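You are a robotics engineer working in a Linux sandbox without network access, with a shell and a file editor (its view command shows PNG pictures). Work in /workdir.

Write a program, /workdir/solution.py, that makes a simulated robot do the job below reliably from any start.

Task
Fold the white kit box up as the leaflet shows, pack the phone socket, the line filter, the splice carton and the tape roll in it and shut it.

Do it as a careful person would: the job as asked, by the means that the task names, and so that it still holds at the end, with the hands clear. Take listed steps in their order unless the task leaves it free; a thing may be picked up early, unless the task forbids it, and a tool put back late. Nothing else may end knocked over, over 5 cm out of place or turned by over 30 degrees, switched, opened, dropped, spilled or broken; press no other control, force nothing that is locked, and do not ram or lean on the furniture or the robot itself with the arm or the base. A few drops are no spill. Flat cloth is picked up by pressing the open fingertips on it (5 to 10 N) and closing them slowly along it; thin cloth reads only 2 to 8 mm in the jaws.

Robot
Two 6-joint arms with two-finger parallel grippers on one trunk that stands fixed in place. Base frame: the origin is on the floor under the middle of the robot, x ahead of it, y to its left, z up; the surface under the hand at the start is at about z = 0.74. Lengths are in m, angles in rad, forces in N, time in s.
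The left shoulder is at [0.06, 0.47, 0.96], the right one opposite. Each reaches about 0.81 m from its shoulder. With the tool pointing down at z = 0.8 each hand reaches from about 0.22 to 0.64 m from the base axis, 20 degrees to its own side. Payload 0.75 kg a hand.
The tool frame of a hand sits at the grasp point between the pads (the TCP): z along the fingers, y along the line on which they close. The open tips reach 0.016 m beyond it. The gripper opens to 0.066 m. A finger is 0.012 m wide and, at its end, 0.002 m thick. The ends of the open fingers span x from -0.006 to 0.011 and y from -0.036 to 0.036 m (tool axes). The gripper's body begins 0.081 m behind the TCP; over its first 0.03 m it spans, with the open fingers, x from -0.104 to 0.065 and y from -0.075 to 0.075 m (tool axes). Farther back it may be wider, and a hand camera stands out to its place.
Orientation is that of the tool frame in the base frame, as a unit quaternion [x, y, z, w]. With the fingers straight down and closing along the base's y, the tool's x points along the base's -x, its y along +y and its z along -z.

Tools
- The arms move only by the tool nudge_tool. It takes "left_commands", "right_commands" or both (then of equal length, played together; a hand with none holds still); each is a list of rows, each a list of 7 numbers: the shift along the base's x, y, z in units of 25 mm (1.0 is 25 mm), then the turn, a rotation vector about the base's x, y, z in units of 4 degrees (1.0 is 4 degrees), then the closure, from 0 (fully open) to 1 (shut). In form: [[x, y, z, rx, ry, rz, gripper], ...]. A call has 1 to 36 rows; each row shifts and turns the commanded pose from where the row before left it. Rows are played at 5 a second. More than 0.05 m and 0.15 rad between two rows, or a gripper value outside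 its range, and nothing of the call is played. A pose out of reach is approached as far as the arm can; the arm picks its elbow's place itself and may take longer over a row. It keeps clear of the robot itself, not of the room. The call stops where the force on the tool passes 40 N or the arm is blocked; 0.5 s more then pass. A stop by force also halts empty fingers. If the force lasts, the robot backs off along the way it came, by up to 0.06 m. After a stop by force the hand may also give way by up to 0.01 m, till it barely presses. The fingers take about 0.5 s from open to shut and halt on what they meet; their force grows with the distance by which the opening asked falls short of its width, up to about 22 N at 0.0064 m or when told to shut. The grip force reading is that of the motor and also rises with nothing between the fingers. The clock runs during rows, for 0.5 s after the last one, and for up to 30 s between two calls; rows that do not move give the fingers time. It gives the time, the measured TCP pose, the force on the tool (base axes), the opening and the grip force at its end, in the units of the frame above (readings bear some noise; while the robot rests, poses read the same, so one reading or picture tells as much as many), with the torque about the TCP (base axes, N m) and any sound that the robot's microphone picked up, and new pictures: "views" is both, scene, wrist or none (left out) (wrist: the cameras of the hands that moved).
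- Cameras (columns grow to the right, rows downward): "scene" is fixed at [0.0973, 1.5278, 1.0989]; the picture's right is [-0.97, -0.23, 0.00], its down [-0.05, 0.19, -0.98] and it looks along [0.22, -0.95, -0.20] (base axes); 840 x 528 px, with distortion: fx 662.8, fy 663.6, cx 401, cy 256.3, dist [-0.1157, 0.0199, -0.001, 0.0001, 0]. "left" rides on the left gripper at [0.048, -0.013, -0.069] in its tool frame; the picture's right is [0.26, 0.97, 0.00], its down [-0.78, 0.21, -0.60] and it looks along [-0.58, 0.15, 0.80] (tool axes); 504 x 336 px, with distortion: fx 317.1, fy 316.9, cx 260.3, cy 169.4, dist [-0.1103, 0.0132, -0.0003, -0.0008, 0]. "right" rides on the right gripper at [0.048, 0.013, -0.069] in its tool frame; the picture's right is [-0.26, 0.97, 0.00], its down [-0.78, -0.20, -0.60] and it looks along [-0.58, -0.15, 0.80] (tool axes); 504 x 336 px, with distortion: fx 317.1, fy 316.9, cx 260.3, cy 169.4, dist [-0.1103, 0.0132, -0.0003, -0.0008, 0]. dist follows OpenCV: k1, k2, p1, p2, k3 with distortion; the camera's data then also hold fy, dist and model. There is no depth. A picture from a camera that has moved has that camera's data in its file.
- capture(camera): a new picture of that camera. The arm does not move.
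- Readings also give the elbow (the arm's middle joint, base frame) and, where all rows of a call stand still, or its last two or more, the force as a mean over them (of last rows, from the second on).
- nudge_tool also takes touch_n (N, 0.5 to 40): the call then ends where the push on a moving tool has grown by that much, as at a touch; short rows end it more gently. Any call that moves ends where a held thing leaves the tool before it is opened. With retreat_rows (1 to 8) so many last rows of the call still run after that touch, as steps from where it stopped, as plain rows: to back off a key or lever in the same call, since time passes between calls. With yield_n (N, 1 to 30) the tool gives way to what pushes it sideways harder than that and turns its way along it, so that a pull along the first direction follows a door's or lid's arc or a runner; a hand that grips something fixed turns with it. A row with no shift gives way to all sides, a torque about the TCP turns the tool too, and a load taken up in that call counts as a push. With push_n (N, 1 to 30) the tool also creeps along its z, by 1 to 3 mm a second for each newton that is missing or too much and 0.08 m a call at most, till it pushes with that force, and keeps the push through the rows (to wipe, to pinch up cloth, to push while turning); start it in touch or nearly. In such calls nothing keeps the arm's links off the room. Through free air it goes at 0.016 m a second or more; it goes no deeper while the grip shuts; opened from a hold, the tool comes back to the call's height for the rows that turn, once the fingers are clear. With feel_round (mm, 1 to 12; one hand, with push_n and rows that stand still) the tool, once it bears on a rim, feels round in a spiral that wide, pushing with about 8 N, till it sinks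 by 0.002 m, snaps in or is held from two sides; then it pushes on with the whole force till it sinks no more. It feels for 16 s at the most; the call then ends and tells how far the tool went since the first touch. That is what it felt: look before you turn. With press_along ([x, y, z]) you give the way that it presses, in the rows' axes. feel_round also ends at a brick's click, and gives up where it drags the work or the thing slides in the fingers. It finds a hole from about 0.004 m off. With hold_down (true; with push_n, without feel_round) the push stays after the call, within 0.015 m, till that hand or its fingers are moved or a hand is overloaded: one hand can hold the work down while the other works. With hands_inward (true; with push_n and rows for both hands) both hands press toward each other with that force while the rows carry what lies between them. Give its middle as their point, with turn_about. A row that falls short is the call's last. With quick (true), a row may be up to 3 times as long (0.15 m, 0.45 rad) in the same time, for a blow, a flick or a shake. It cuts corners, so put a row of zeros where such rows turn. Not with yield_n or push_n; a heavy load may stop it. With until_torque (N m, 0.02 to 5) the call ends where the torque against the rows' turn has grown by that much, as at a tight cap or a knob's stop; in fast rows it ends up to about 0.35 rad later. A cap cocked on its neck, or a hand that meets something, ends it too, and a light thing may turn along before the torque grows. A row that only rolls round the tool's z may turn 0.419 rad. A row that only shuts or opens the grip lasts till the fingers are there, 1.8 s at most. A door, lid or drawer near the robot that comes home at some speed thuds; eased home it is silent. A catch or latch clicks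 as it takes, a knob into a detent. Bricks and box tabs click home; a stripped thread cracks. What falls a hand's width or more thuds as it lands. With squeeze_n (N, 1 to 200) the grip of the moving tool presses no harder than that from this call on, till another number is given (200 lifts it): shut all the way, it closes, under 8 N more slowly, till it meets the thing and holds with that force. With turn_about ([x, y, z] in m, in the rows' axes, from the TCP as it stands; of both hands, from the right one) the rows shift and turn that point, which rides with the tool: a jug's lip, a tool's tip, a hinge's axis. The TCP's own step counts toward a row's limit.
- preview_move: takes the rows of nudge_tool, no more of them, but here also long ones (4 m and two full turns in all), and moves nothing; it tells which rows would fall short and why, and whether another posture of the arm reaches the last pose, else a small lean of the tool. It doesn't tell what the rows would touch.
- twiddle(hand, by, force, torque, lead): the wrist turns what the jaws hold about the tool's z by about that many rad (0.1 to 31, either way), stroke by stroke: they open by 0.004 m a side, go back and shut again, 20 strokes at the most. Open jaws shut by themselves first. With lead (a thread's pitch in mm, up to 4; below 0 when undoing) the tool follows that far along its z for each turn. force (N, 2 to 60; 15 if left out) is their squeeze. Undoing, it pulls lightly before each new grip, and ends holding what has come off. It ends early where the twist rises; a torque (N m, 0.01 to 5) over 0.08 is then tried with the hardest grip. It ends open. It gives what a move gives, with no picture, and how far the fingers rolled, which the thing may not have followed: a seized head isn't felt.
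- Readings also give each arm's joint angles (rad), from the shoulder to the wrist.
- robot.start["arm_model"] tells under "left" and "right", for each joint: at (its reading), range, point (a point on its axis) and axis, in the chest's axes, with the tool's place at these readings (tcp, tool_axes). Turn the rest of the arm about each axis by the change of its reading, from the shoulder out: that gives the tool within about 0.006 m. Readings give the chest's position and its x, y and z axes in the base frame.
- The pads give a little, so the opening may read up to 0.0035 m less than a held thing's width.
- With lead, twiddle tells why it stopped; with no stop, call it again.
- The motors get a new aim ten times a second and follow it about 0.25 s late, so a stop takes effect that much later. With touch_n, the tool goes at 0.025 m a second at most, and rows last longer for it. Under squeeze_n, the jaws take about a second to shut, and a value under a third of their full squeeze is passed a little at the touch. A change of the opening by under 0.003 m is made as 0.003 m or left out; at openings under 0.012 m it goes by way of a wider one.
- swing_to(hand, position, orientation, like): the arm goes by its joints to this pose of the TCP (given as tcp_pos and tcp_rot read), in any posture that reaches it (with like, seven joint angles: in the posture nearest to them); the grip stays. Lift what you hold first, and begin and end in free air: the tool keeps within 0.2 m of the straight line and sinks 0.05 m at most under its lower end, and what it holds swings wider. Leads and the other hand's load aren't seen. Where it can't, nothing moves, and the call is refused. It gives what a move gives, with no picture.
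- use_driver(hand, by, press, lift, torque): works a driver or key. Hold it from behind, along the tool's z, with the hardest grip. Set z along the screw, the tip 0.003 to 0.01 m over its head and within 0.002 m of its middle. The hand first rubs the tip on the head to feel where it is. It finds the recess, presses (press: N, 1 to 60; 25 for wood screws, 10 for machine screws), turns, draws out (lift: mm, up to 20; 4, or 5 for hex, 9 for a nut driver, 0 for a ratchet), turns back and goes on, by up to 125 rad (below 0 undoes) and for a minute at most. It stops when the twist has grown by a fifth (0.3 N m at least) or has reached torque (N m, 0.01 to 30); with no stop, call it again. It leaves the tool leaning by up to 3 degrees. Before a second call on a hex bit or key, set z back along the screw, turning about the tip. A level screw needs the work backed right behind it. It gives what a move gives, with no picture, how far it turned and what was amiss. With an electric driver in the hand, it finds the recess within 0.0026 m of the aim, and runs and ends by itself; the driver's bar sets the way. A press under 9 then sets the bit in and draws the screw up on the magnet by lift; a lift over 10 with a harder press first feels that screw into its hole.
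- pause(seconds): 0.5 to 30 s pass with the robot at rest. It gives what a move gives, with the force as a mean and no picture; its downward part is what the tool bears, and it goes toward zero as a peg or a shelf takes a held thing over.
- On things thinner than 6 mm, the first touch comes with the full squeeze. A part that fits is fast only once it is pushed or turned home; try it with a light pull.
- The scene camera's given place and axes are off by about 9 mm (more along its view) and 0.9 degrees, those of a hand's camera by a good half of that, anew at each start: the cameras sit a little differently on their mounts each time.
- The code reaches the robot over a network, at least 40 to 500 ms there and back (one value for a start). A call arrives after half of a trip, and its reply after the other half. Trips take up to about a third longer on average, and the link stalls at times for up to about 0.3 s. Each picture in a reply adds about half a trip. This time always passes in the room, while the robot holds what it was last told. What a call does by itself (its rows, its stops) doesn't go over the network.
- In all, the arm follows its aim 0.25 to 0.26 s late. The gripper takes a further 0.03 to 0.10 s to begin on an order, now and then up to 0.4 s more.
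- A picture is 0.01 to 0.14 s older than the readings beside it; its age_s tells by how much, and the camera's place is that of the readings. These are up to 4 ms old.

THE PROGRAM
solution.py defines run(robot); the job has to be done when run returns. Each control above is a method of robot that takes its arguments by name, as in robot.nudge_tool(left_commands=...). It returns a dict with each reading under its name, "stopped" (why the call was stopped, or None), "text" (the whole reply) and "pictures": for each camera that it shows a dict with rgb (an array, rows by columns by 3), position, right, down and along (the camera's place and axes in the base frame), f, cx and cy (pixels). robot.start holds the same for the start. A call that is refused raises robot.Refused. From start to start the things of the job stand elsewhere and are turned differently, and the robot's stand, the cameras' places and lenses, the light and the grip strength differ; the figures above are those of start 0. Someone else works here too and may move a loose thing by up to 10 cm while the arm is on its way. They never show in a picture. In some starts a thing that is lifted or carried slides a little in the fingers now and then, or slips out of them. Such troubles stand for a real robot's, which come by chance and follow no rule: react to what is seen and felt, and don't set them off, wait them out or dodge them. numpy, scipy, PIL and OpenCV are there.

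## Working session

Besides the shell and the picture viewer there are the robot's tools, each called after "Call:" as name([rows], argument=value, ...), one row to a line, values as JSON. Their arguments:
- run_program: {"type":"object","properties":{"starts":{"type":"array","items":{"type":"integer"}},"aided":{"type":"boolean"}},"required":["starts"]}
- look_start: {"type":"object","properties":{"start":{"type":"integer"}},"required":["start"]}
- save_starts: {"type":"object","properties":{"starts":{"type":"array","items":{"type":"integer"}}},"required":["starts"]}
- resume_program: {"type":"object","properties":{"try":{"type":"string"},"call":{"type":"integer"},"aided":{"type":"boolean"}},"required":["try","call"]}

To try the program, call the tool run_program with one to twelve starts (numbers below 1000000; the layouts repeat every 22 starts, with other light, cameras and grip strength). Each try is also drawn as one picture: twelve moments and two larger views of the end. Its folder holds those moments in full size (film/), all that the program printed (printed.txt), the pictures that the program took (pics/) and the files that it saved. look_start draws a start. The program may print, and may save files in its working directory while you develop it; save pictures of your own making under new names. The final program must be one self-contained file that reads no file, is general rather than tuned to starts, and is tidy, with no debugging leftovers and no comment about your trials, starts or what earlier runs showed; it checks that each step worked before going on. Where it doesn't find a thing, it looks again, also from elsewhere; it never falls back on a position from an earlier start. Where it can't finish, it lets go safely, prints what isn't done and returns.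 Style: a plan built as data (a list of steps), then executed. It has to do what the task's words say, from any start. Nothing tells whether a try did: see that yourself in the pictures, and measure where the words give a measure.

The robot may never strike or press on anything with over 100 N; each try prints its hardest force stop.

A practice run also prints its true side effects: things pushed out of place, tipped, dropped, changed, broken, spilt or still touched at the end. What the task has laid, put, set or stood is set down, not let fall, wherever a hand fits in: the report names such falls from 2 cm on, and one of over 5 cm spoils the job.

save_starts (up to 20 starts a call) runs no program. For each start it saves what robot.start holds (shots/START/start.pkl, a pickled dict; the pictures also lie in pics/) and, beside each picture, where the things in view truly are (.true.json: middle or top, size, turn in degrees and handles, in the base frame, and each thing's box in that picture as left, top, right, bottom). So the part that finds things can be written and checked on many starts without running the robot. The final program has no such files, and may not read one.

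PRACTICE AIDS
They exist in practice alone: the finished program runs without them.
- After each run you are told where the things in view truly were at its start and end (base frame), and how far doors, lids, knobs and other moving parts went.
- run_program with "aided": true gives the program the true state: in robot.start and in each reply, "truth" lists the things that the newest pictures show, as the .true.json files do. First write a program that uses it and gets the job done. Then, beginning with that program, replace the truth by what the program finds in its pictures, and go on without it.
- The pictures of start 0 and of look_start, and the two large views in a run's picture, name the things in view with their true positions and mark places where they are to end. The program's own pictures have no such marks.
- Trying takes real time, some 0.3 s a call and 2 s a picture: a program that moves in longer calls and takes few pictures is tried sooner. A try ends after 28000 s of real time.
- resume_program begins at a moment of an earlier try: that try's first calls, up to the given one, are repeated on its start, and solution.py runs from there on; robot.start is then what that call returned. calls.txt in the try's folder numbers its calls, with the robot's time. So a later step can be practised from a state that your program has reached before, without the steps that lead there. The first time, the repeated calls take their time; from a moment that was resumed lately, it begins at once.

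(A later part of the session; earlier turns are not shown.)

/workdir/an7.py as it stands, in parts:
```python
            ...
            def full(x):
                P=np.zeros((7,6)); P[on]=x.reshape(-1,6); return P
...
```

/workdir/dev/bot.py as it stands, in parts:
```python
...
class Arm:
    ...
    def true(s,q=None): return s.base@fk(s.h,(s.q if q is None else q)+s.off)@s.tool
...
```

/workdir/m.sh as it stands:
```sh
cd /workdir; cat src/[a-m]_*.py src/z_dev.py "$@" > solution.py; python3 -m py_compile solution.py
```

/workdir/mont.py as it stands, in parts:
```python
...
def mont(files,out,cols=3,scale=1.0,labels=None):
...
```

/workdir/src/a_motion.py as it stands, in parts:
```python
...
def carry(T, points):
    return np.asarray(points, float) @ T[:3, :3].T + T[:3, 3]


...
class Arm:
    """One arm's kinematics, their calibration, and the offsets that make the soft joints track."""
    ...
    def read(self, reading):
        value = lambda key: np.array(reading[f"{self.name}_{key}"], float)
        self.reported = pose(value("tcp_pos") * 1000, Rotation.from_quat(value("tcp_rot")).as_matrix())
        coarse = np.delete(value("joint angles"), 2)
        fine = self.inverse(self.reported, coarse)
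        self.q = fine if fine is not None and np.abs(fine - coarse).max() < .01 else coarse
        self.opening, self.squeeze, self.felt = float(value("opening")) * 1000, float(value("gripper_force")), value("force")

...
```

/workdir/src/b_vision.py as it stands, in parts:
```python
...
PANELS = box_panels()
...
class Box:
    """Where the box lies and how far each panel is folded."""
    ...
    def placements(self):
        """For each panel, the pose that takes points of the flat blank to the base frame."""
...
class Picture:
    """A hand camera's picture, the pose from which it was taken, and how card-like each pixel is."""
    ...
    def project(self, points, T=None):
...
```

```bash
cd /workdir && cat src/b_vision.py
```

```text
# ---------------------------------------------------------------- the box

# Box axes: origin in the middle of the floor's inner face, x to the right side, y to the lid.
CARD, CARD_TOP = 1.6, 741.6
Panel = namedtuple("Panel", "parent hinge outward outline")


def both_halves(half):
    half = np.array(half, float)
    return np.r_[half, half[::-1] * [-1, 1]]


def box_panels():
    panels = {
        "floor": Panel(None, None, None, both_halves([(91, -94.5), (91, 94.6)])),
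        "front wall": Panel("floor", -94.5, -EY, both_halves([(91, -146.6), (91, -94.5)])),
        "wall top": Panel("front wall", -146.6, -EY, both_halves([(88.5, -151.4), (91, -146.6)])),
        "inner wall": Panel("wall top", -151.4, -EY, both_halves(
            [(32.7, -202.1), (35, -204.1), (66.5, -204.1), (68.2, -202.1), (85.5, -202.1), (88.5, -151.4)])),
        "back wall": Panel("floor", 94.6, EY, both_halves([(91, 94.6), (91, 146.7)])),
        "lid": Panel("back wall", 146.7, EY, both_halves([(87.5, 146.7), (87.5, 328.7)])),
        "lid flap": Panel("lid", 328.7, EY, both_halves([(83.5, 328.7), (71.7, 373.4)])),
    }
    for side, s in (("right", 1), ("left", -1)):
        mirrored = lambda points: (np.array(points, float) * [s, 1])[::s]
        panels[f"{side} side"] = Panel("floor", 91 * s, EX * s, mirrored([(91, -92.1), (142.9, -92.1), (142.9, 92.1), (91, 92.1)]))
        panels[f"{side} front ear"] = Panel(f"{side} side", -92.1, -EY, mirrored(
            [(92.8, -92.1), (92.8, -152.5), (131.2, -152.5), (141.4, -132.6), (141.4, -92.1)]))
        panels[f"{side} back ear"] = Panel(f"{side} side", 92.1, EY, mirrored(
            [(92.8, 92.1), (141.5, 92.1), (141.5, 128.4), (131.5, 148.4), (92.8, 148.4)]))
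        panels[f"{side} lid wing"] = Panel("lid", 87.5 * s, EX * s, mirrored(
            [(87.5, 150.6), (100.3, 154.4), (113.2, 166.8), (123.2, 182.2), (132.6, 200.5), (132.6, 306.2), (87.5, 324.2)]))
    return panels


PANELS = box_panels()


def rim_samples(outline, spacing=4):
    """Points along a panel's edges, with the direction that leads off the panel."""
    points, outward = [], []
    for a, b in zip(outline, np.roll(outline, -1, 0)):
        length = norm(b - a)
        if length > 7:
            along, n = (b - a) / length, max(1, int((length - 4) / spacing))
            points += [[*(a + along * (2 + (k + .5) * (length - 4) / n)), 0] for k in range(n)]
            outward += [[along[1], -along[0], 0]] * n
    return np.reshape(points, (-1, 3)), np.reshape(outward, (-1, 3))


RIMS = {name: rim_samples(panel.outline) for name, panel in PANELS.items()}


class Box:
    """Where the box lies and how far each panel is folded."""

    def __init__(self, x, y, yaw, angles=None):
        self.x, self.y, self.yaw = x, y, yaw
        self.angles = dict(angles or dict.fromkeys(PANELS, 0.))

    def but(self, dx=0, dy=0, dyaw=0, angles=()):
        return Box(self.x + dx, self.y + dy, self.yaw + dyaw, {**self.angles, **dict(angles)})

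    @property
    def frame(self):
        return pose([self.x, self.y, CARD_TOP], about_z(np.radians(self.yaw)))

    def placements(self):
        """For each panel, the pose that takes points of the flat blank to the base frame."""
        placed = {"floor": self.frame}
        for name, panel in list(PANELS.items())[1:]:
            placed[name] = placed[panel.parent]
            if self.angles[name]:
                pivot = np.abs(panel.outward) * panel.hinge - EZ * CARD / 2
                R = turn(np.cross(panel.outward, EZ), self.angles[name])
                placed[name] = placed[name] @ pose(pivot - R @ pivot, R)
        return placed

    def rim(self, eye):
        """The edges of the faces that are turned to the eye: points, outward directions, panel names."""
        points, outward, names = [], [], []
        for name, T in self.placements().items():
            p, d = RIMS[name]
            from_behind = carry(inv(T), eye)[2] < 0
            points.append(carry(T, p - EZ * CARD * from_behind))
            outward.append(d @ T[:3, :3].T)
            names += [name] * len(p)
        return np.concatenate(points), np.concatenate(outward), np.array(names)

    def covers(self, eye, points, margin=1.2):
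        """Whether card lies on the lines of sight through these points."""
        covered = np.zeros(len(points), bool)
        for name, T in self.placements().items():
            e, p = carry(inv(T), eye), carry(inv(T), points)
            reach = e[2] / np.where(np.abs(e[2] - p[:, 2]) < 1e-6, 1e-6, e[2] - p[:, 2])
            hit = e[:2] + (p[:, :2] - e[:2]) * reach[:, None]
            hull = cv2.convexHull(PANELS[name].outline.astype(np.float32))[:, 0]
            inside = reach > 0
            for a, b in zip(hull, np.roll(hull, -1, 0)):
                inside &= (hit - a) @ unit([b[1] - a[1], a[0] - b[0]]) < margin
            covered |= inside
        return covered


# ---------------------------------------------------------------- pictures

class Picture:
    """A hand camera's picture, the pose from which it was taken, and how card-like each pixel is."""

    def __init__(self, shot, arm):
        self.rgb, self.q = np.asarray(shot["rgb"]), arm.q.copy()
        self.focal, self.centre = np.array([shot["f"], shot.get("fy", shot["f"])]), np.array([shot["cx"], shot["cy"]])
        self.dist = np.array(shot.get("dist", np.zeros(5)), float)
        axes = Rotation.from_matrix(np.array([shot["right"], shot["down"], shot["along"]]).T).as_matrix()
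        self.pose = pose(np.array(shot["position"]) * 1000, axes)
        self.mount = inv(arm.reported) @ self.pose
        self.smooth = cv2.GaussianBlur(self.rgb.astype(np.float32), (0, 0), .7)
        red, _, blue = cv2.split(cv2.GaussianBlur(self.smooth, (0, 0), .8) + 1)
        self.dark = cv2.dilate((np.maximum(red, blue) < 70).astype(np.uint8), np.ones((7, 7), np.uint8))
        self.tint, self.blue = blue / red, np.ascontiguousarray(self.smooth[..., 2])

    def judge(self, card_tint, bench_tint):
        self.card = np.clip((self.tint - bench_tint) / (card_tint - bench_tint) * 2 - .5, 0, 1).astype(np.float32)
        self.card[self.smooth.max(2) < 60] = 0
        self.paleness = (self.blue - bench_tint * self.smooth[..., 0]).astype(np.float32)

    def project(self, points, T=None):
        T = self.pose if T is None else T
        c = (points - T[:3, 3]) @ T[:3, :3]
        xy = c[..., :2] / np.maximum(c[..., 2:], 1)
        x, y, k = xy[..., 0], xy[..., 1], self.dist
        r2 = np.minimum(x * x + y * y, 2.5)
        radial = 1 + k[0] * r2 + k[1] * r2 * r2
        bent = np.stack([x * radial + 2 * k[2] * x * y + k[3] * (r2 + 2 * x * x),
                         y * radial + k[2] * (r2 + 2 * y * y) + 2 * k[3] * x * y], -1)
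        return bent * self.focal + self.centre

    def shows(self, pixels, border=4):
        size = np.array(self.rgb.shape[1::-1])
        return ((pixels > border) & (pixels < size - 1 - border)).all(-1)


def sample(image, pixels, outside=None):
    flat = np.float32(np.clip(pixels, -1e4, 1e4)).reshape(len(pixels), -1, 2)
    border = dict(borderMode=cv2.BORDER_REPLICATE) if outside is None else dict(borderValue=outside)
    return cv2.remap(image, flat, None, cv2.INTER_LINEAR, **border).reshape(pixels.shape[:-1])


def find_edges(image, pixels, normals, reach, contrast):
    """The strongest fall in brightness along each normal: where it is, and whether there is one."""
    steps = np.arange(-reach - 1.5, reach + 1.6, .5)
    values = sample(image, pixels[:, None] + normals[:, None] * steps[:, None])
    fall = values[:, :-4] - values[:, 4:]
    i, each = np.clip(fall.argmax(1), 1, fall.shape[1] - 2), np.arange(len(fall))
    a, b, c = fall[each, i - 1], fall[each, i], fall[each, i + 1]
    offset = steps[i + 2] + .5 * np.clip(.5 * (a - c) / (a - 2 * b + c - 1e-6), -1, 1)
    return pixels + normals * offset[:, None], (b > contrast) & (b >= a) & (b >= c)


def image_normals(picture, points, along, outward, T=None):
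    pixels = picture.project(points, T)
    d = picture.project(points + along, T) - pixels
    normals = d[:, ::-1] * [1, -1] / (norm(d, axis=1, keepdims=True) + 1e-9)
    return pixels, normals * np.sign(((picture.project(points + outward, T) - pixels) * normals).sum(1))[:, None]


def silhouette(picture, box, T=None):
    """The rim points that stand against the background: indices, points, pixels, normals, panel names."""
    eye = (picture.pose if T is None else T)[:3, 3]
    points, outward, names = box.rim(eye)
    placed = box.placements()
    along = np.cross([placed[name][:3, 2] for name in names], outward)
    pixels, normals = image_normals(picture, points, along, outward, T)
    aside = np.cross(along, points - eye)
    aside *= (np.sign((aside * outward).sum(1)) / (norm(aside, axis=1) + 1e-9))[:, None]
    keep = np.flatnonzero(~box.covers(eye, points + 3 * aside))
    return keep, points[keep], pixels[keep], normals[keep], names[keep]


def search_box(picture, box, shift, spin, stride, leave_out=()):
    """Slide and turn the box's outline over the picture; the best place and its score."""
    _, points, _, normals, names = silhouette(picture, box)
    chosen = np.flatnonzero(~np.isin(names, leave_out))[::3]
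    points, normals = points[chosen], normals[chosen]
    pixel_stride = stride * picture.focal[0] / (picture.pose[2, 3] - CARD_TOP) * .8
    blurred = cv2.GaussianBlur(picture.card, (0, 0), pixel_stride / 2)
    grid = np.arange(-shift, shift + 1e-6, stride)
    shifts = np.array([(x, y, 0) for x in grid for y in grid])
    middle = box.frame[:3, 3] + box.frame[:3, 1] * 80
    best = (-np.inf, box)
    for angle in np.linspace(-spin, spin, 2 * int(spin * 2.2 / stride) + 1):
        R = turn(EZ, angle)
        turned = (points - middle) @ R.T + middle
        tilt = -angle if picture.pose[2, 2] < 0 else angle
        across = normals @ turn(EZ, tilt)[:2, :2].T * pixel_stride
        pixels = picture.project(turned + shifts[:, None])
        score = ((sample(blurred, pixels - across) - sample(blurred, pixels + across)) * picture.shows(pixels)).sum(1)
        k = score.argmax()
        if score[k] > best[0]:
            origin = R @ (box.frame[:3, 3] - middle) + middle + shifts[k]
            best = (score[k], Box(*origin[:2], box.yaw + angle, box.angles))
    return best[1], best[0]


def match_edges(picture, image, pixels, normals, reach, contrast):
    seen = picture.shows(pixels)
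    found, good = find_edges(image, pixels, normals, reach, contrast)
    return found, seen & good & picture.shows(found) & (sample(picture.hidden, found) == 0)


# ---------------------------------------------------------------- calibration

# Three edges of a finger (tool axes, y from its inner face), each with a point beside it on the finger.
FINGER_EDGES = np.array([[(8.11, 2.16, 15.26), (16.07, 19.76, -25)], [(8.11, 0, 15.26), (-1.64, 0, 15.26)],
                         [(-1.64, 0, 15.26), (-16.43, 4.04, -25)]])
# Spreads of the joint offsets and of the errors of the camera's mount, the arm's base and the tool.
SPREADS = np.r_[.015, .015, .015, .06, .04, .05, [5] * 3, [.007] * 3, [8] * 3, [.012] * 3, .4, .4, .8, [.001] * 3]


def finger_samples():
    points, along, outward = [], [], []
    for s in (1, -1):
        for (a, b), ts in zip(FINGER_EDGES, (np.linspace(.08, 1, 10), np.linspace(.15, .85, 6), np.linspace(.08, 1, 10))):
            for t in ts:
                p = a + (b - a) * t
                points.append((p + EY * OPEN / 2) * [1, s, 1])
                along.append(unit(b - a) * [1, s, 1])
                outward.append(unit(p - [0, 3, -5]) * [1, s, 1])
    return np.array(points), np.array(along), np.array(outward)


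class Camera:
    """A hand's camera. Its pictures of the flat blank and of the fingers calibrate it and its arm."""

    def __init__(self, rig, arm):
        self.rig, self.arm = rig, arm
        self.values, self.views, self.fingers = np.zeros(24), [], None
        self.mount = Picture(rig.robot.start["pictures"][arm.name], arm).mount
        self.tints, self.hidden = None, None

    def pose_at(self, q, values=None):
        offsets, mount, base, tool = (self.values if values is None else values).reshape(4, 6)
        return twist(base) @ self.arm.forward(q + offsets) @ twist(tool) @ twist(mount) @ self.mount

    def take(self):
        """The picture of the last move, or a new one."""
        name = self.arm.name
        shot = self.rig.reply.get("pictures", {}).pop(name, None) or self.rig.robot.capture(camera=name)["pictures"][name]
        picture = Picture(shot, self.arm)
        picture.pose = self.pose_at(picture.q)
        picture.hidden = picture.dark if self.hidden is None else self.hidden
        picture.judge(*(self.tints or self.guess_tints(picture)))
        return picture

    @staticmethod
    def guess_tints(picture):
        tints = picture.tint[picture.smooth[..., 0] > np.percentile(picture.smooth[..., 0], 40)]
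        card, bench = np.percentile(tints, [97, 25])
        return (card, bench) if card > 1.25 * bench else (1.6 * bench, bench)

    def aim(self, target, distance, R):
        """The tool pose with these axes from which the camera sees the target in its middle."""
        T = pose(R=R) @ self.mount
        return pose(np.asarray(target) - T[:3, 2] * distance - T[:3, 3], R)

    def add_view(self, picture, box, slack):
        """Fit the camera's pose to the flat blank's outline. Returns whether it fits."""
        T = box.frame @ inv(search_box(picture, box, slack, slack / 6, max(3, slack / 10))[0].frame) @ picture.pose
        for reach in (16, 12, 8, 5, 3, 2):
            _, points, pixels, normals, _ = silhouette(picture, box, T)
            found, good = match_edges(picture, picture.blue if reach < 8 else picture.paleness, pixels, normals, reach, 14)
            if good.sum() < 60:
                return False
            errors = lambda x: ((picture.project(points[good], T @ twist(x)) - found[good]) * normals[good]).sum(1)
            fit = least_squares(lambda x: np.r_[errors(x), x[:3] / 50, x[3:] * 5], np.zeros(6),
                                loss="cauchy", f_scale=reach / 4, x_scale=[1] * 3 + [.003] * 3)
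            T = T @ twist(fit.x)
        expected = (picture.shows(pixels) & (sample(picture.hidden, pixels) == 0)).sum()
        if (np.abs(fit.fun[:-6]) < .7).sum() < max(50, .65 * expected):
            return False
        weight = np.linalg.cholesky(fit.jac.T @ fit.jac).T
        self.views.append((picture, inv(box.frame) @ T, weight))
        inner, outer = (np.median(sample(picture.tint, pixels[good] + s * normals[good])) for s in (-6, 6))
        self.tints = (inner, outer) if self.tints is None else tuple(.7 * np.array(self.tints) + .3 * np.array([inner, outer]))
        return True

    def find_fingers(self):
        """Against the brightest background of all views, find the fingers' edges and mask them."""
        picture = self.views[0][0]
        red = np.sort([view[0].smooth[..., 0] for view in self.views], 0)[-2]
        self.hidden = cv2.dilate((red < .55 * np.median(red)).astype(np.uint8), np.ones((9, 9), np.uint8))
        points, along, outward = finger_samples()
        x = np.zeros(6)
        for reach in (30, 15, 6, 3, 2):
            pixels, normals = image_normals(picture, points, along, outward, twist(x) @ self.mount)
            found, good = find_edges(-red, pixels, normals, reach, 25)
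            good &= picture.shows(found)

            def errors(x, p=points[good], f=found[good], n=normals[good]):
                return ((picture.project(p, twist(x) @ self.mount) - f) * n).sum(1)
            x = least_squares(lambda x: np.r_[errors(x), x / SPREADS[6:12] / 4], x, loss="soft_l1",
                              f_scale=reach / 4, x_scale=SPREADS[6:12]).x
        self.fingers = errors

    def adjust(self, box, free_box):
        """Find the errors that explain all views, and with free_box the blank's place too."""
        def errors(x):
            frame = box.but(*x[24:] * free_box).frame
            parts = [x[:24] / SPREADS, x[24:] / 200]
            for picture, seen, weight in self.views:
                D = inv(frame @ seen) @ self.pose_at(picture.q, x[:24])
                parts.append(weight @ np.r_[D[:3, 3], cv2.Rodrigues(D[:3, :3])[0].ravel()] * 1.2)
            if self.fingers:
                parts.append(self.fingers(x[6:12]) * 3)
            return np.concatenate(parts)
        fit = least_squares(errors, np.r_[self.values, 0, 0, 0], x_scale=np.r_[SPREADS, 10, 10, 1], loss="soft_l1", f_scale=3)
        self.adopt(fit.x[:24])
        self.misfit = np.sqrt(np.mean(fit.fun[27:] ** 2))
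        return box.but(*fit.x[24:] * free_box)

    def adopt(self, values):
        self.values = np.array(values)
        offsets, _, base, tool = self.values.reshape(4, 6)
        self.arm.offsets, self.arm.base, self.arm.tool = offsets, twist(base), twist(tool)

    def plan_views(self, box, count):
        """Poses over the blank that tell most about the errors, in a short order."""
        rng, arm, options = np.random.default_rng(1), self.arm, []
        for _ in range(6000):
            R = turn(EX, rng.uniform(-40, 40)) @ turn(EY, rng.uniform(-35, 35)) @ turn(EZ, rng.uniform(-140, 140)) @ DOWN
            target = carry(box.frame, [rng.uniform(-50, 50), rng.uniform(-150, 270), 0])
            T = self.aim(target, rng.uniform(230, 400), R)
            x, _, z = T[:3, 3]
            body = T[:3, 3] - 130 * R[:, 2]
            if (R @ self.mount[:3, 2])[2] < -.72 and 270 < x < 490 and 270 < body[0] < 490 and z > 840 and arm.room([T]) > .25:
                q = arm.joints_for(T)
                if abs(q[3]) < 1.3 and abs(q[5]) < 2.6 and len(options) < 120:
                    options.append(q)
        gains = []
        for q in options:
            C = inv(self.pose_at(q))
            moved = [C @ self.pose_at(q, self.values + d) for d in np.diag(SPREADS) * .01]
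            J = np.array([np.r_[D[:3, 3] / .5, logr(D[:3, :3]) / .0015] for D in moved]).T * 100
            gains.append(J.T @ J)
        known, chosen = np.eye(24), []
        while len(chosen) < min(count, len(options)):
            k = max(set(range(len(options))) - set(chosen), key=lambda k: np.linalg.slogdet(known + gains[k])[1])
            known = known + gains[k]
            chosen.append(k)
        return sorted((options[k] for k in chosen), key=lambda q: q[5] * np.sign(-arm.q[5] + 1e-9))


DOWN = np.diag([-1., 1, -1])
```

```bash
cd /workdir && cat src/c_setup.py src/z_dev.py src/x1.py fake.py
```

```text
# ---------------------------------------------------------------- getting ready

def placed(tips, R):
    return pose(np.asarray(tips, float) - R @ TIP, R)


class Job:
    """The robot, its cameras and what is known of the box."""

    def __init__(self, robot):
        self.rig = Rig(robot)
        self.left, self.right = self.rig.left, self.rig.right
        self.cameras = {arm: Camera(self.rig, arm) for arm in (self.left, self.right)}
        self.box = None

    def parking(self, arm):
        return placed([300, 400 * arm.side, 1000], DOWN)

    def find_blank(self):
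        """Look down from high up, and from other places if need be, till the blank's outline fits."""
        camera = self.cameras[self.left]
        self.rig.swing(self.right, self.parking(self.right))
        for k, (x, y, distance) in enumerate([(420, 230, 470), (420, 120, 430), (420, 350, 430), (470, 230, 400)]):
            T = camera.aim([x, y, CARD_TOP], distance, turn(EY, 12) @ turn(EZ, -15) @ DOWN)
            if k:
                self.rig.travel(self.left, T)
            else:
                self.rig.swing(self.left, T)
            picture = camera.take()
            guesses = [search_box(picture, Box(x, y - 60, yaw), 204, 20, 12) for yaw in (-40, 0, 40, 80)]
            box = max(guesses, key=lambda guess: guess[1])[0]
            if camera.add_view(picture, box, 24):
                self.box = camera.adjust(box, True)
                return
        raise Trouble("the blank is not to be seen")

    def calibrate(self, hand, views):
        arm = self.rig.arms[hand]
        camera, sets_frame = self.cameras[arm], arm is self.left
        for q in camera.plan_views(self.box, views):
            self.rig.play({arm: arm.joint_path(q, OPEN, 840)}, views="wrist")
            if camera.add_view(camera.take(), self.box, 60 if len(camera.views) < 4 else 18):
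                self.box = camera.adjust(self.box, sets_frame)
        if len(camera.views) < views / 2:
            raise Trouble(f"the {hand} camera saw the blank too seldom")
        camera.find_fingers()
        self.box = camera.adjust(self.box, sets_frame)
        self.rig.travel(arm, self.parking(arm))


import os, pickle, time, traceback
OUT = open('out.txt', 'w')
_m = re.search(r'(\d+)_start(\d+)', os.getcwd())
RUN, START = (int(_m[1]), int(_m[2])) if _m else (0, int(os.environ.get('START', 14)))
def say(*a): print(*a, file=OUT, flush=True)
def r1(v, n=1): return np.round(np.asarray(v, float), n).tolist()
AB = {'left side':'LS','right side':'RS','left front ear':'LFE','right front ear':'RFE','left back ear':'LBE','right back ear':'RBE','front wall':'FW','wall top':'WT','inner wall':'IW','back wall':'BW','lid':'LID','left lid wing':'LW','right lid wing':'RW','lid flap':'FL'}
class Log:
    def __init__(s, robot):
        s.r = robot; s.start = robot.start; s.Refused = robot.Refused; s.log = [('start', {}, dict(robot.start, pictures=dict(robot.start.get('pictures', {}))))]; s.truth = {}; s.take(robot.start)
    def take(s, r):
        if 'truth' in r: s.truth = {t['name'].replace('white kit box ', '').replace('white kit box', 'box'): t for t in r['truth']}
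    def __getattr__(s, n):
        f = getattr(s.r, n)
        def g(**k):
            r = f(**k); s.log.append((n, k, dict(r, pictures=dict(r.get('pictures') or {})))); s.take(r)
            if n == 'nudge_tool':
                x = [l for l in r['text'].split('\n') if l and not l.startswith(('left_', 'right_', 'time', 'chest', 'left joints', 'right joints', 'stops so', 'picture')) and '.png' not in l]
                if x: say('   !', len(s.log) - 1, ' '.join(x)[:150])
            return r
        return g
def true_box(job):
    th = job.rig.robot.truth
    if 'box' not in th: return None
    b = th['box']; flat = lambda *n: all(k in th and abs(th[k]['now']) < 2 for k in n)
    ref = {'left side': (-91, 0), 'right side': (91, 0), 'front wall': (0, -94.5), 'back wall': (0, 94.6)}
    if flat('front wall'): ref['wall top'] = (0, -146.6)
    if flat('back wall'): ref['lid'] = (0, 146.7)
    a = np.array([(0, 0)] + [v for k, v in ref.items() if k in th]); c = np.array([b['centre'][:2]] + [th[k]['pivot'][:2] for k in ref if k in th]) * 1000
    yaw = np.degrees(np.angle((((c - c.mean(0)) @ [1, 1j]) * ((a - a.mean(0)) @ [1, -1j])).sum())) if len(a) > 2 else b['yaw']
    return Box(*(c.mean(0) - turn(EZ, yaw)[:2, :2] @ a.mean(0)), yaw, {k: th[k]['now'] if k in th and k != 'floor' else job.box.angles[k] for k in PANELS})
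def show(job, tag, *arms):
    th = job.rig.robot.truth; t = f"{tag} c{len(job.rig.robot.log)-1} t{job.rig.reply['time_s']:.0f}"; B = inv(job.box.frame)
    for a in arms: t += f" {a.name[0]}{r1(carry(B @ a.true_pose(), TIP), 0)} w{a.opening:.1f} g{a.squeeze:.0f} F{norm(a.felt):.0f}"
    b = true_box(job)
    if b and hasattr(job, 'D'):
        E = B @ job.D @ b.frame; t += f" | {E[0,3]:.1f},{E[1,3]:.1f},{heading(E):.1f}" + (f" z{th['box']['centre'][2]*1000-741:.0f} tilt{th['box']['tilt']}" if th['box']['tilt'] > 1 else '')
    say(t, ' '.join(f"{v}{th[k]['now']:.0f}" for k, v in AB.items() if k in th and abs(th[k]['now']) > 1.5))
def keep(job, name):
    pickle.dump(dict(box=vars(job.box), D=getattr(job, 'D', None), cams={a.name: (c.values, c.mount, c.tints, c.hidden) for a, c in job.cameras.items()}), open(name, 'wb'))
def restore(job, name):
    d = pickle.load(open(name, 'rb')); job.box = Box(**d['box'])
    if d['D'] is not None: job.D = d['D']
    for a, c in job.cameras.items():
        v, c.mount, c.tints, c.hidden = d['cams'][a.name]; c.adopt(v)
def run(robot):
    L = Log(robot); t = time.time()
    try: main(L)
    except Exception: say(traceback.format_exc()[-900:])
    finally: pickle.dump(L.log, open('log.pkl', 'wb')); say('real', round(time.time() - t), 'sim', L.log[-1][2].get('time_s'))
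def main(robot):
    job = Job(robot); job.find_blank(); say('found', r1([job.box.x, job.box.y, job.box.yaw]))
    for h, n in (('left', 13), ('right', 8)):
        job.calibrate(h, n); c = job.cameras[job.rig.arms[h]]
        say(h, len(c.views), 'misfit', round(c.misfit, 2), r1(c.tints, 2), r1([job.box.x, job.box.y, job.box.yaw]), 't', job.rig.reply['time_s'], '\n ', r1((c.values.reshape(4, 6) * [[1000] * 6, *[[1] * 3 + [1000] * 3] * 3])))
    b = true_box(job); job.D = job.box.frame @ inv(b.frame); say('true', r1([b.x, b.y, b.yaw])); keep(job, 'cal.pkl')
# kinematic dry run with a crude renderer: python3 fake.py START [x y yaw]   (runs solution.py in /tmp)
import sys,os,pickle,gc
os.environ['START']=sys.argv[1]; os.environ['FAKE']='1'; os.chdir('/tmp'); exec(compile(open('/workdir/solution.py').read(),'/workdir/solution.py','exec'))
class Fake:
    Refused=type('Refused',(Exception,),{})
    def __init__(s):
        s.d=pickle.load(open(f'/workdir/shots/{START%22}/start.pkl','rb')); s.arm={h:Arm(h,s.d) for h in SIDE}; s.q={h:a.q for h,a in s.arm.items()}; s.T={h:a.forward(a.q) for h,a in s.arm.items()}
        s.shot=s.d.pop('pictures'); s.mount={h:Picture(s.shot[h],s.arm[h]).mount for h in SIDE}; s.t=0; s.S={h:200 for h in SIDE}; s.job=None
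        import json; t=json.load(open(f'/workdir/shots/{START%22}/pics/000_scene.true.json')); t=t['things'] if isinstance(t,dict) else t
        b=[x for x in t if x['name']=='white kit box'][0]; s.box=Box(b['centre'][0]*1000,b['centre'][1]*1000,b['yaw']); s.start=s.rep(SIDE)
    def world(s):
        s.job=s.job or next((o for o in gc.get_objects() if isinstance(o,Job)),None)
        return s.job.box if s.job and s.job.box and s.job.cameras[s.job.left].hidden is not None else s.box
    def pic(s,h):
        M=s.job.rig.arms[h].true_pose(s.q[h]) if s.job and s.job.cameras[s.job.rig.arms[h]].hidden is not None else s.arm[h].forward(s.q[h]); C=s.arm[h].forward(s.q[h])@s.mount[h]
        d=dict(s.shot[h],position=C[:3,3]/1000,right=C[:3,0],down=C[:3,1],along=C[:3,2]); p=Picture(d,s.arm[h]); im=np.zeros((336*2,504*2,3),np.uint8); im[:]=(200,155,110)
        T=s.job.cameras[s.job.rig.arms[h]].pose_at(s.q[h]) if s.job and s.job.cameras[s.job.rig.arms[h]].hidden is not None else C
        def poly(P,c,T):
            P=np.concatenate([np.linspace(a,b,12) for a,b in zip(P,np.roll(P,-1,0))]); cv2.fillPoly(im,[np.int32(np.clip(p.project(P,T)*2+.5,-3e3,3e3)*8)],c,cv2.LINE_8,3)
        for n,U in s.world().placements().items(): poly(carry(U,np.c_[PANELS[n].outline,np.zeros(len(PANELS[n].outline))]),(200,198,192),T)
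        for k in(1,-1): poly((np.array([(16.07,19.76,-25),(8.11,2.16,15.26),(8.11,0,15.26),(-1.64,0,15.26),(-16.43,4.04,-25)])+EY*33)*[1,k,1],(30,30,30),s.mount[h])
        d['rgb']=cv2.resize(im,(504,336),interpolation=cv2.INTER_AREA); return d
    def rep(s,pics=()):
        d=dict(s.d,text='',stopped=None,time_s=s.t)
        for h in SIDE: T=s.arm[h].forward(s.q[h]); d[h+'_tcp_pos']=T[:3,3]/1000; d[h+'_tcp_rot']=Rotation.from_matrix(T[:3,:3]).as_quat(); d[h+'_joint angles']=np.insert(s.q[h],2,0)
        d['pictures']={h:s.pic(h) for h in pics}; b=s.world(); P=b.placements()
        d['truth']=[dict(name='white kit box',centre=[b.x/1000,b.y/1000,.741],yaw=b.yaw,tilt=0)]+[dict(name='white kit box '+n,now=b.angles[n],pivot=carry(P[p.parent],np.abs(p.outward)*p.hinge)/1000) for n,p in PANELS.items() if p.parent]
        return d
    def pause(s,seconds): s.t+=seconds; return s.rep()
    def capture(s,camera): return dict(pictures={camera:s.pic(camera)} if camera in SIDE else {})
    def swing_to(s,hand,position,orientation,like): s.q[hand]=np.delete(like,2); s.T[hand]=s.arm[hand].forward(s.q[hand]); s.t+=2; return s.rep()
    def nudge_tool(s,**k):
        moved=[h for h in SIDE if h+'_commands' in k]
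        for h in moved:
            a=s.arm[h]; Q=[s.q[h]]; s.S[h]=k.get('squeeze_n',s.S[h]); mine=s.job.rig.arms[h] if s.job else None
            for r in k[h+'_commands']:
                r=np.array(r); T=s.T[h]; s.T[h]=pose(T[:3,3]+r[:3]*25,expr(np.radians(r[3:6]*4))@T[:3,:3]); q=a.inverse(s.T[h],Q[-1]); assert q is not None,'out of reach'; Q.append(q)
                s.d[h+'_opening']=min(.066,0.066*(1-r[6])+.008*(s.S[h]<100)); s.d[h+'_gripper_force']=min(s.S[h],22)
            s.q[h]=mine.aim.copy() if mine else Q[-1]; Q=np.array(Q); v=np.abs(np.diff(Q,axis=0)).max(); m=np.abs(Q[:,4]).min()
            if v>.3 or m<.15 or k.get('quick'): say(f'   ~ {h} n{len(Q)-1} maxstep {v:.2f} min q4 {m:.2f} end {r1(Q[-1],2)}',k.get('quick',''))
        s.t+=.2*len(k[moved[0]+'_commands'])+.8
        return s.rep(moved if k.get('views') else ())
run(Fake()); print(''.join(l[:170].rstrip()+'\n' for l in open('out.txt')))
```

```bash
cd /workdir && cat dev/lib.py && cat dev/e13.py && cat last2.sh last.sh mont.py
```

```text
CAN=pose([0.385,0.30,TAB],np.eye(3))
R0=Rz(-90)@DOWN
KNOWN={}
def need(g,n):
    for c in ('left','scene','right'):
        if n in g.truth(): break
        r=g.r.capture(camera=c)
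        if 'truth' in r: g.last=dict(g.last,truth=r['truth'])
    KNOWN.update(g.truth()); return n in g.truth()
def fresh(g):
    if need(g,'box'): g.rebox()
    else: say('box unseen')
def ang(g,n):
    if not need(g,n): say(n,'unseen')
    return (KNOWN[n]['now'] if n in KNOWN else 0.)+(ang(g,'wall top') if n=='inner wall' else 0)
def drag(g,goal,h='left',at=(0,30,0),N=9):
    at=np.array(at,float)
    for i in range(4):
        fresh(g); D=inv(g.B)@goal; e=D[:3,3]*1000; yaw=np.degrees(logr(D[:3,:3])[2])
        if np.linalg.norm(e)<6 and abs(yaw)<1.5: break
        g.go(h,(g.P(at+UPV*70,R0),66),g.P(at+UPV*8,R0),squeeze_n=200)
        p=e+D[:3,:3]@at; f=unit(p-at)*N*.4
        g.go(h,(g.P(at,R0),66,None,2),(None,None,[0,0,-N],2),(None,None,f+[0,0,-N],1),g.P(p,D[:3,:3]@R0),(None,None,None,2),(None,None,[0,0,0],2),g.P(p+UPV*70,D[:3,:3]@R0),step=12,turn=.05); g.show('drag',h)
def gap(d,L,th,ph):
    "opening at which the outer finger holds a panel of length L at angle th"
    if th-ph<=90: return d*cosd(ph)+L*cosd(th-ph)+0.8*sind(th-ph)
    return (d*sind(th)+1.6)/sind(th-ph)
def corner(p): return np.array([3.2-4.85*np.sign(p),0,15.3])
def press(g,h,T):
    "push that keeps the reading under the force stop"
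    q=g.first(h,T); _,pts,ax=frames(h,q); r=np.hypot(*(T[:2,3]-pts[0][:2]))
    return float(np.interp(r,[.25,.45],[11,16]))
class Hinge:
    S0,S1,give=6,3,12.4
    def __init__(s,g,h,name,H,o,L,top=45):
        s.g,s.h,s.name,s.H,s.o,s.L,s.top=g,h,name,np.array(H,float),o,L,top; s.a=g.a[h]; fresh(g); s.B=g.B.copy(); s.d=10; best=[]
        for s.sg in(1,-1):
            for s.p in(0,-12,12,-20,20): best.append((min(g.room(h,[s.Q(0,60,75)]+[s.Q(x,60) for x in np.linspace(0,top,7)]),.28)-abs(s.p)*.003-(s.p>0)*.005-.003*abs(s.a.q[5]-(g.first(h,s.Q(0,60))[5] if g.room(h,[s.Q(0,60)])>-9 else 0)),s.sg,s.p))
        m,s.sg,s.p=max(best); s.N=press(g,h,s.Q(0,60)); say('#',name,round(m,2),s.sg,s.p,round(s.N))
        g.jgo(h,s.Q(0,66,75),66,near=g.first(h,s.Q(0,66,75)),squeeze_n=200)
    def at(s,w): return corner(s.p)-[0,s.sg*(w/2+2.16),0]
    def Q(s,ph,w,up=0,out=0): s.g.B=s.B; return s.g.P(s.H-s.o*(s.d+2.16-out)+UPV*(up+.5),tilt(s.o,ph,s.sg)@Ry(s.p),s.at(w))
    def anchor(s): return -(s.g.where(s.h,s.at(s.a.open))-s.H)@s.o-2.16
    def grip(s): return s.g.last[s.h+"_gripper_force"]
    def sh(s,t):
        g=s.g; e=s.anchor(); fresh(g); say(f'  {t} th{ang(g,s.name)} d{s.anchor():.1f}/{e:.1f} w{s.a.open:.1f} g{s.grip()} F{np.linalg.norm(s.a.F):.0f} t{g.last["time_s"]:.0f}'); g.B=s.B
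    def go(s,*way,**k): return s.g.go(s.h,*way,**k)
    def seat(s,d,ph,w,out=0):
        s.d=d; s.go((s.Q(ph,w,4,out),w),s.Q(ph,w,4),squeeze_n=200); s.g.settle(s.h,1.2,2)
        s.go((s.Q(ph,w),w,None,1),(None,None,[0,0,-s.N],2))
    def look(s): fresh(s.g); s.B=s.g.B.copy(); return ang(s.g,s.name)
    def roll(s,r,ph0=-1.5):
        L=s.L; flat=r<4; reach=L*cosd(r); d=min(66-reach-3.2,22); w0=d+reach+3; ph0=ph0 if flat else 1
        s.seat(d,ph0,w0); s.go((s.Q(ph0,w0-3),w0-10,None,2),(None,None,None,2),squeeze_n=5 if flat else 3.5)
        if s.grip()<2.5: s.go((None,w0-14,None,2))
        s.sh('close'); d0=d; d=float(np.clip(s.a.open-reach,1,d+4)); s.d=float(np.clip(s.anchor(),d0-4,d0+2)); off=0
        def path(ph):
            th=ph+np.degrees(np.arcsin(np.clip((L*sind(r)+d*sind(ph))/L,0,1))); return th,gap(d,L,th,ph)+off
        stages=[((-.7,0,1,2.5,4.5,7,10,13),s.S0),(np.r_[16:s.top-1:3.5,s.top],s.S1)] if flat else [(np.r_[3,6:s.top-1:4,s.top],s.S1+.5)]
        for phs,S in stages:
            s.go(*[(s.Q(ph,path(ph)[1]),path(ph)[1]-8,None,1) for ph in phs],squeeze_n=S); th,x=path(phs[-1]); w=s.a.open; held=w>x-6; s.sh(f'roll held {held} x{x:.0f}'); off+=w-x
            if not held: break
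        new=.587*(th-s.give) if held else r+1; ph=max(new-r,1)*.8; x=path(ph)[1]
        s.go((s.Q(ph,x),w-3,[0,0,-7],4),(s.Q(ph,x,2),None,[0,0,0],1)); s.go((s.Q(ph,x+2,4),x+6,None,1),(s.Q(ph,66,6),66,None,1),squeeze_n=200); s.sh(f'back r{new:.0f}')
    def pinch(s,r):
        reach=s.L*cosd(r); d=min(66-reach-5,16); w0=d+reach+5; s.N*=.8; s.seat(d,1,w0); s.N/=.8; ws=np.r_[w0-5:d:-6,d]
        s.go(*[(s.Q(1,w-3),w,None,1) for w in ws],(None,None,None,1)); s.sh('slide')
        if s.a.open>d+6: s.go((s.Q(2,66,4),66,[0,0,0],2)); return False
        s.d=float(np.clip(s.anchor(),d-5,d+2)); w=s.d*.7+1
        s.go((s.Q(s.top,w),w,[0,0,-10],9),(None,None,None,1)); s.sh('finish')
        s.go((s.Q(0,d+2),d+2,[0,0,-7],6),(s.Q(0,d+20),d+14,None,2),(s.Q(0,d+24,5),d+26,[0,0,0],1),s.Q(0,d+24,70)); s.sh('up'); return True
    def over(s,r,goal=176):
        r=s.look(); L=s.L; d=min(L+4,66-L*max(cosd(r),0)-2); s.d=d; s.go((s.Q(8,66,L+15,9),66)); s.seat(d,8,66,9); way=[]; last=66
        for th in np.linspace(r,goal,12):
            ph=np.interp(th,[r,100,140,176],[8,30,30,16]); w=gap(d,L,th,ph); way.append((s.Q(ph,w),(w+last)/2,None,1)); last=w
        s.go(*way,(None,w,None,2)); s.sh(f'over w{w:.1f}')
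        s.go((s.Q(24,30),w,[0,0,-8],1),(s.Q(24,48),40,None,2),(s.Q(12,66),60,None,3),(None,66,[0,0,0],1),s.Q(8,66,8,9),s.Q(0,66,L+20,9)); s.sh('up')
    def fold(s,want=33):
        for k in range(7):
            r=s.look()
            if r>want and s.pinch(r): return
            s.roll(r,(-1.5,-2,-1.1)[k%3])
PAN={'right side':([91,10,0],EX,52,1),'right lid wing':([87.5,255,0],EX,45.1,1),'left side':([-91,10,0],-EX,52,-1),'left lid wing':([-87.5,255,0],-EX,45.1,-1),'lid flap':([0,328.7,0],EY,44.7,1)}
PAN['inner wall']=([0,-149,0],-EY,53.1,1)
import os
RUN=int(os.path.basename(os.getcwd())[:3]) if os.path.basename(os.getcwd())[:3].isdigit() else 0
def main(robot):
    g=Rig(robot,CAL[14]); fresh(g); h='left'; say(RUN,time.strftime('%X'))
    g.swing(h,g.P([0,120,220],R0)); g.pic('left','scene'); g.note(robot.pause(seconds=.5)); say(len(g.truth()))
    def H(n,**k): return Hinge(g,h,n,*PAN[n][:3],**k)
    if RUN%2==0:
        k=H('right lid wing'); k.fold(); k.over(72)
    else:
        k=H('lid flap'); k.fold(); k.over(72); fresh(g)
        p=np.array([0,318,0.]); g.jgo(h,g.P(p+[0,-10,70],tilt(-EY,0,-k.sg)),0); g.go(h,g.P(p,tilt(-EY,0,-k.sg)),(None,None,[0,0,-8],1)); g.show('in',h)
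        for ph in (15,30,42):
            g.go(h,g.P(p+[0,4,0],tilt(-EY,ph,-k.sg))); g.show(f'back{ph}',h)
            g.go(h,g.P(p,tilt(-EY,0,-k.sg))); g.show('rest',h)
        g.go(h,(None,None,[0,0,0],1),g.P(p+[0,0,80],tilt(-EY,0,-k.sg))); g.show('off',h)
    say(time.strftime('%X'))
# print out.txt of the newest N runs
for d in $(ls -dt runs/* | head -${1:-2} | sort); do echo "== $d"; grep -v '^drag' $d/out.txt | tail -${2:-60}; tail -3 $d/printed.txt; done; date +%T
# usage: last.sh [cam] [cols] [scale] : print out.txt of newest run, montage of its pictures
d=$(ls -dt runs/* | head -1); echo $d; date +%T; cat $d/out.txt; tail -5 $d/printed.txt
python3 - <<P
from mont import *
import glob
f=sorted(x for x in glob.glob('$d/pics/*${1}.png') if '/000_' not in x)
if f: mont([cv2.resize(cv2.imread(x),(504,336)) for x in f],'v/a.png',${2:-4},${3:-0.8},[x.split('/')[-1] for x in f])
P
import sys,cv2,numpy as np
def mont(files,out,cols=3,scale=1.0,labels=None):
    ims=[cv2.imread(f) if isinstance(f,str) else f for f in files]
    h,w=ims[0].shape[:2]
    w2,h2=int(w*scale),int(h*scale)
    rows=(len(ims)+cols-1)//cols
    M=np.zeros((rows*h2,cols*w2,3),np.uint8)
    for i,im in enumerate(ims):
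        im=cv2.resize(im,(w2,h2),interpolation=cv2.INTER_AREA if scale<1 else cv2.INTER_CUBIC)
        l=labels[i] if labels else (files[i].split('/')[-1] if isinstance(files[i],str) else str(i))
        cv2.putText(im,str(l),(4,14),cv2.FONT_HERSHEY_SIMPLEX,0.45,(0,255,255),1)
        M[i//cols*h2:(i//cols+1)*h2,i%cols*w2:(i%cols+1)*w2]=im
    cv2.imwrite(out,M)
if __name__=='__main__':
    mont(sys.argv[4:],sys.argv[1],int(sys.argv[2]),float(sys.argv[3]))
```

View /workdir/start0/pics/000_scene.png

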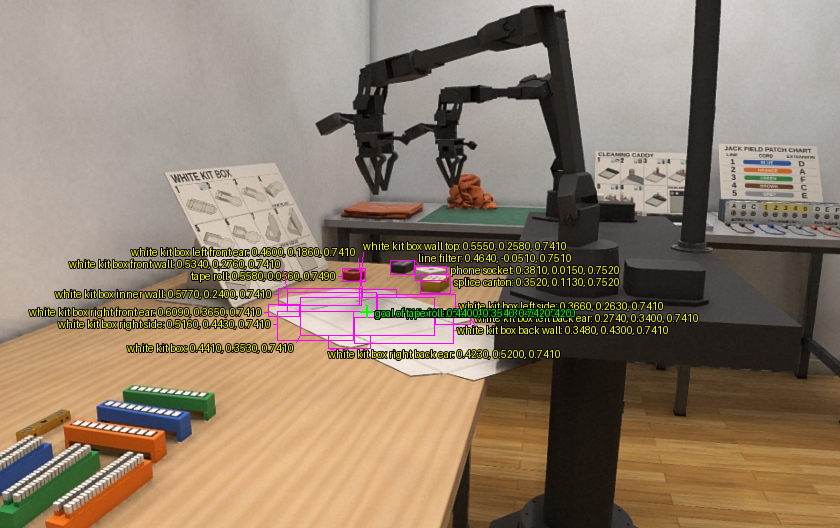

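```bash
cd /workdir && sed -i 's/picture.smooth\[..., 0\] > np.percentile(picture.smooth\[..., 0\], 40)/picture.smooth[..., 0] >= np.percentile(picture.smooth[..., 0], 40)/' src/b_vision.py && sed -i "s/d\['rgb'\]=cv2.resize(im,(504,336),interpolation=cv2.INTER_AREA); return d/d['rgb']=np.uint8(cv2.resize(im,(504,336),interpolation=cv2.INTER_AREA)+np.random.normal(0,1.5,(336,504,3))); return d/" fake.py && sh m.sh src/x1.py && for s in 14 0; do time python3 fake.py $s; done
```

```text
found [418.1, 91.7, 6.0]
left 14 misfit 0.56 [0.96, 0.55] [420.9, 91.8, 6.0] t 64.0
  [[0.1, -0.4, 0.5, 0.2, -0.1, 0.3], [0.0, 0.0, -0.3, 0.4, 0.2, 0.3], [-0.0, -0.0, -0.3, 0.4, 0.2, -0.0], [-0.2, 0.0, 0.2, -0.3, 0.2, -0.0]]
right 8 misfit 0.46 [0.96, 0.55] [420.9, 91.8, 6.0] t 97.8
  [[-0.3, 1.5, -0.3, 0.1, -0.1, -0.3], [0.0, 0.0, -0.3, -0.2, 0.2, 0.4], [0.8, 0.2, -0.0, 0.2, -1.2, 0.7], [-0.2, -0.1, 0.4, 0.0, -0.1, -0.0]]
true [420.9, 91.8, 6.0]
real 8 sim 97.8

found [440.0, 351.5, 50.0]
left 14 misfit 0.55 [0.96, 0.55] [441.1, 353.2, 50.0] t 55.6
  [[-0.2, -0.8, 0.8, 0.1, -0.2, 0.5], [0.0, -0.0, -0.3, 0.4, -0.1, 0.2], [0.0, 0.0, -0.1, -0.1, 0.4, 0.1], [-0.3, 0.1, 0.4, -0.2, 0.2, -0.0]]
Traceback (most recent call last):
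  File "/workdir/solution.py", line 772, in run
    try: main(L)
         ~~~~^^^
  File "/workdir/solution.py", line 778, in main
    job.calibrate(h, n); c = job.cameras[job.rig.arms[h]]
    ~~~~~~~~~~~~~^^^^^^
  File "/workdir/solution.py", line 719, in calibrate
    raise Trouble(f"the {hand} camera saw the blank too seldom")
Trouble: the right camera saw the blank too seldom

real 6 sim 55.6

real	0m8.971s
user	0m8.886s
sys	0m0.272s

real	0m6.732s
user	0m6.820s
sys	0m0.128s
```

```bash
cd /workdir && cat > lay.py <<'E'
import json,pickle,glob
exec(open('src/a_motion.py').read()+open('src/b_vision.py').read())
from mont import mont
ims=[]
for s in range(22):
    d=pickle.load(open(f'shots/{s}/start.pkl','rb')); T={}
    for f in glob.glob(f'shots/{s}/pics/*.true.json'):
        t=json.load(open(f)); t=t['things'] if isinstance(t,dict) else t
        T.update({x['name']:x for x in t})
    p=Picture(d['pictures']['scene'],Arm('left',d))
    k=4.; ys=np.arange(800,-450,-k); xs=np.arange(950,50,-k); G=np.stack([*np.meshgrid(xs,ys,indexing='ij'),np.full((len(xs),len(ys)),740.)],-1)
    px=p.project(G); im=cv2.remap(p.rgb[...,::-1].copy(),px.astype(np.float32),None,cv2.INTER_LINEAR)
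    P=lambda q:np.int32(np.c_[(800-q[:,1])/k,(950-q[:,0])/k])
    b=T['white kit box']; B=Box(b['centre'][0]*1000,b['centre'][1]*1000,b['yaw'])
    for n,U in B.placements().items(): cv2.polylines(im,[P(carry(U,np.c_[PANELS[n].outline,np.zeros(len(PANELS[n].outline))]))],True,(255,0,0),1)
    for n in('phone socket','line filter','splice carton','tape roll'):
        if n in T: cv2.circle(im,tuple(map(int,P(np.array([T[n]['centre']])*1000)[0])),8,(0,255,0),1)
    for y in(470,-470): cv2.circle(im,tuple(map(int,P(np.array([[60,y]]))[0])),150,(0,0,255),1)
    ims.append(im)
mont(ims,'v/a.png',5,1,list(range(22)))
E
python3 lay.py
```

```text
(no output)
```

View /workdir/v/a.png

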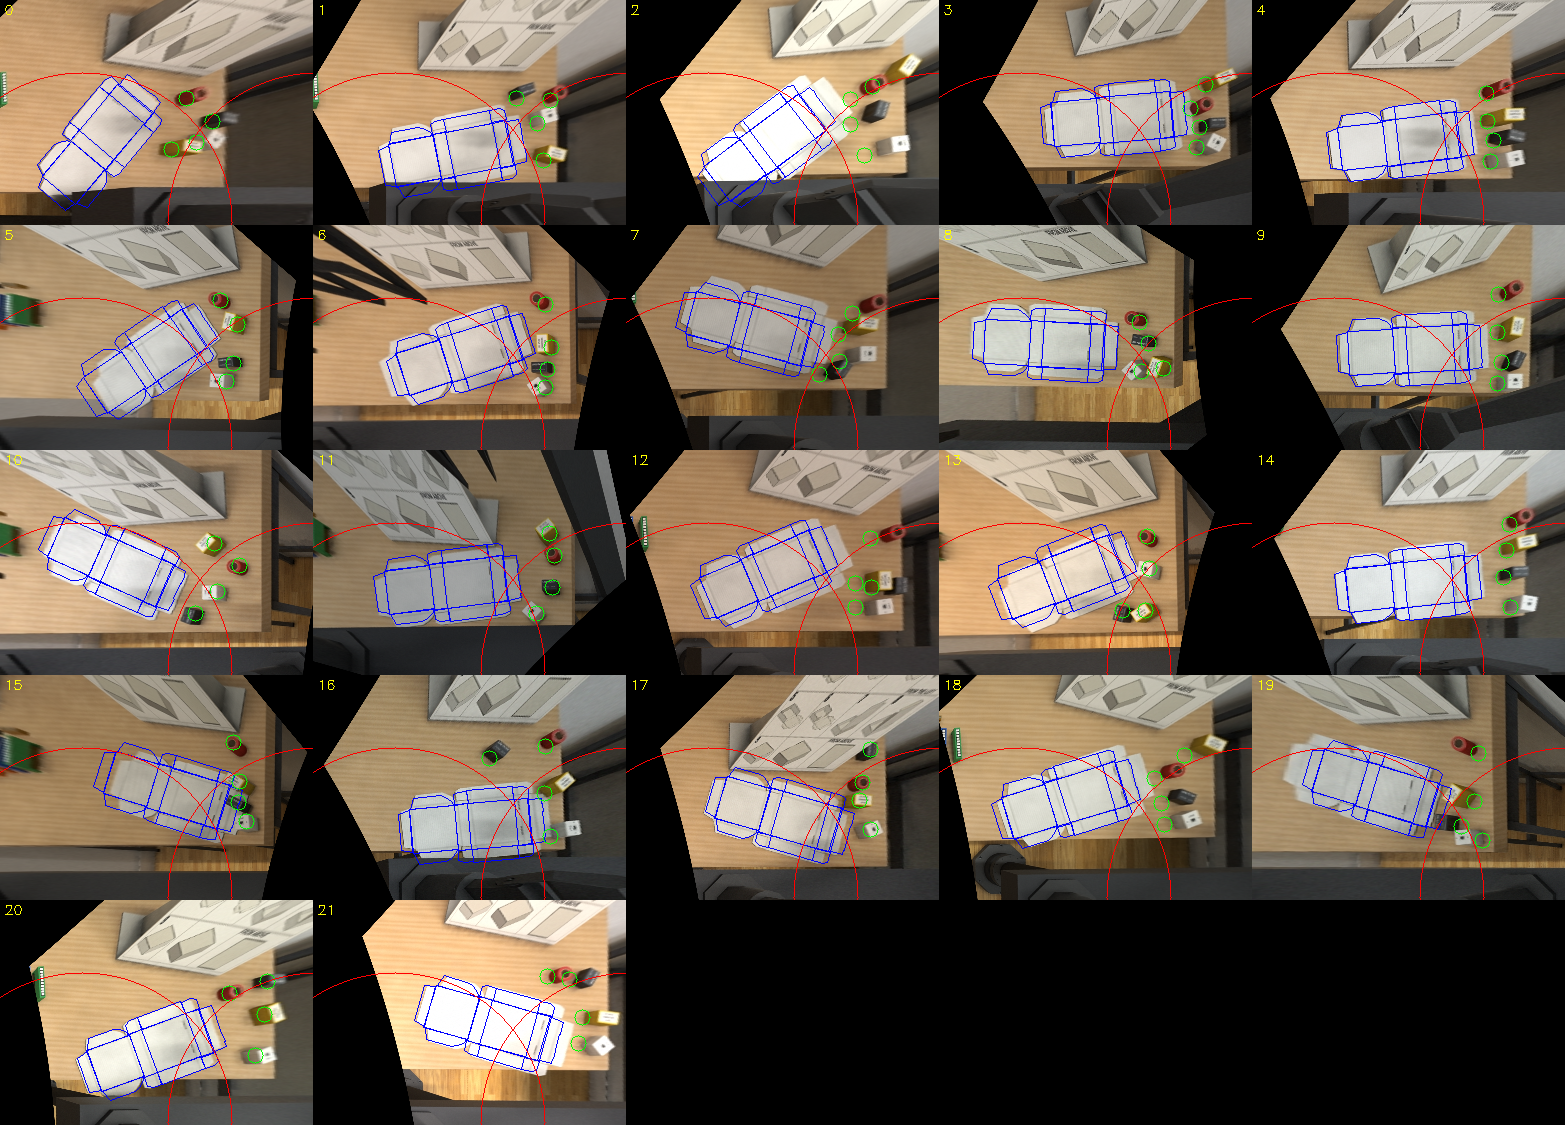

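```bash
cd /workdir && for s in 4 9 3; do python3 fake.py $s | cut -c1-120 | grep -v '^  \[' ; done
```

```text
found [391.5, 122.7, 7.0]
left 14 misfit 0.52 [0.96, 0.55] [392.9, 122.9, 7.0] t 56.39999999999999
right 8 misfit 0.49 [0.96, 0.55] [392.9, 122.9, 7.0] t 94.79999999999998
true [392.9, 122.9, 7.0]
real 6 sim 94.79999999999998

found [451.8, 85.9, 3.0]
left 14 misfit 0.49 [0.96, 0.55] [454.3, 85.8, 3.0] t 60.00000000000001
right 8 misfit 0.47 [0.96, 0.55] [454.3, 85.8, 3.0] t 93.60000000000001
true [454.3, 85.8, 3.0]
real 7 sim 93.60000000000001

found [480.8, 18.7, 5.4]
left 14 misfit 0.48 [0.96, 0.55] [480.1, 16.8, 4.9] t 50.800000000000004
right 8 misfit 0.4 [0.96, 0.55] [480.1, 16.8, 4.9] t 87.80000000000001
true [480.1, 16.8, 4.9]
real 8 sim 87.80000000000001
```

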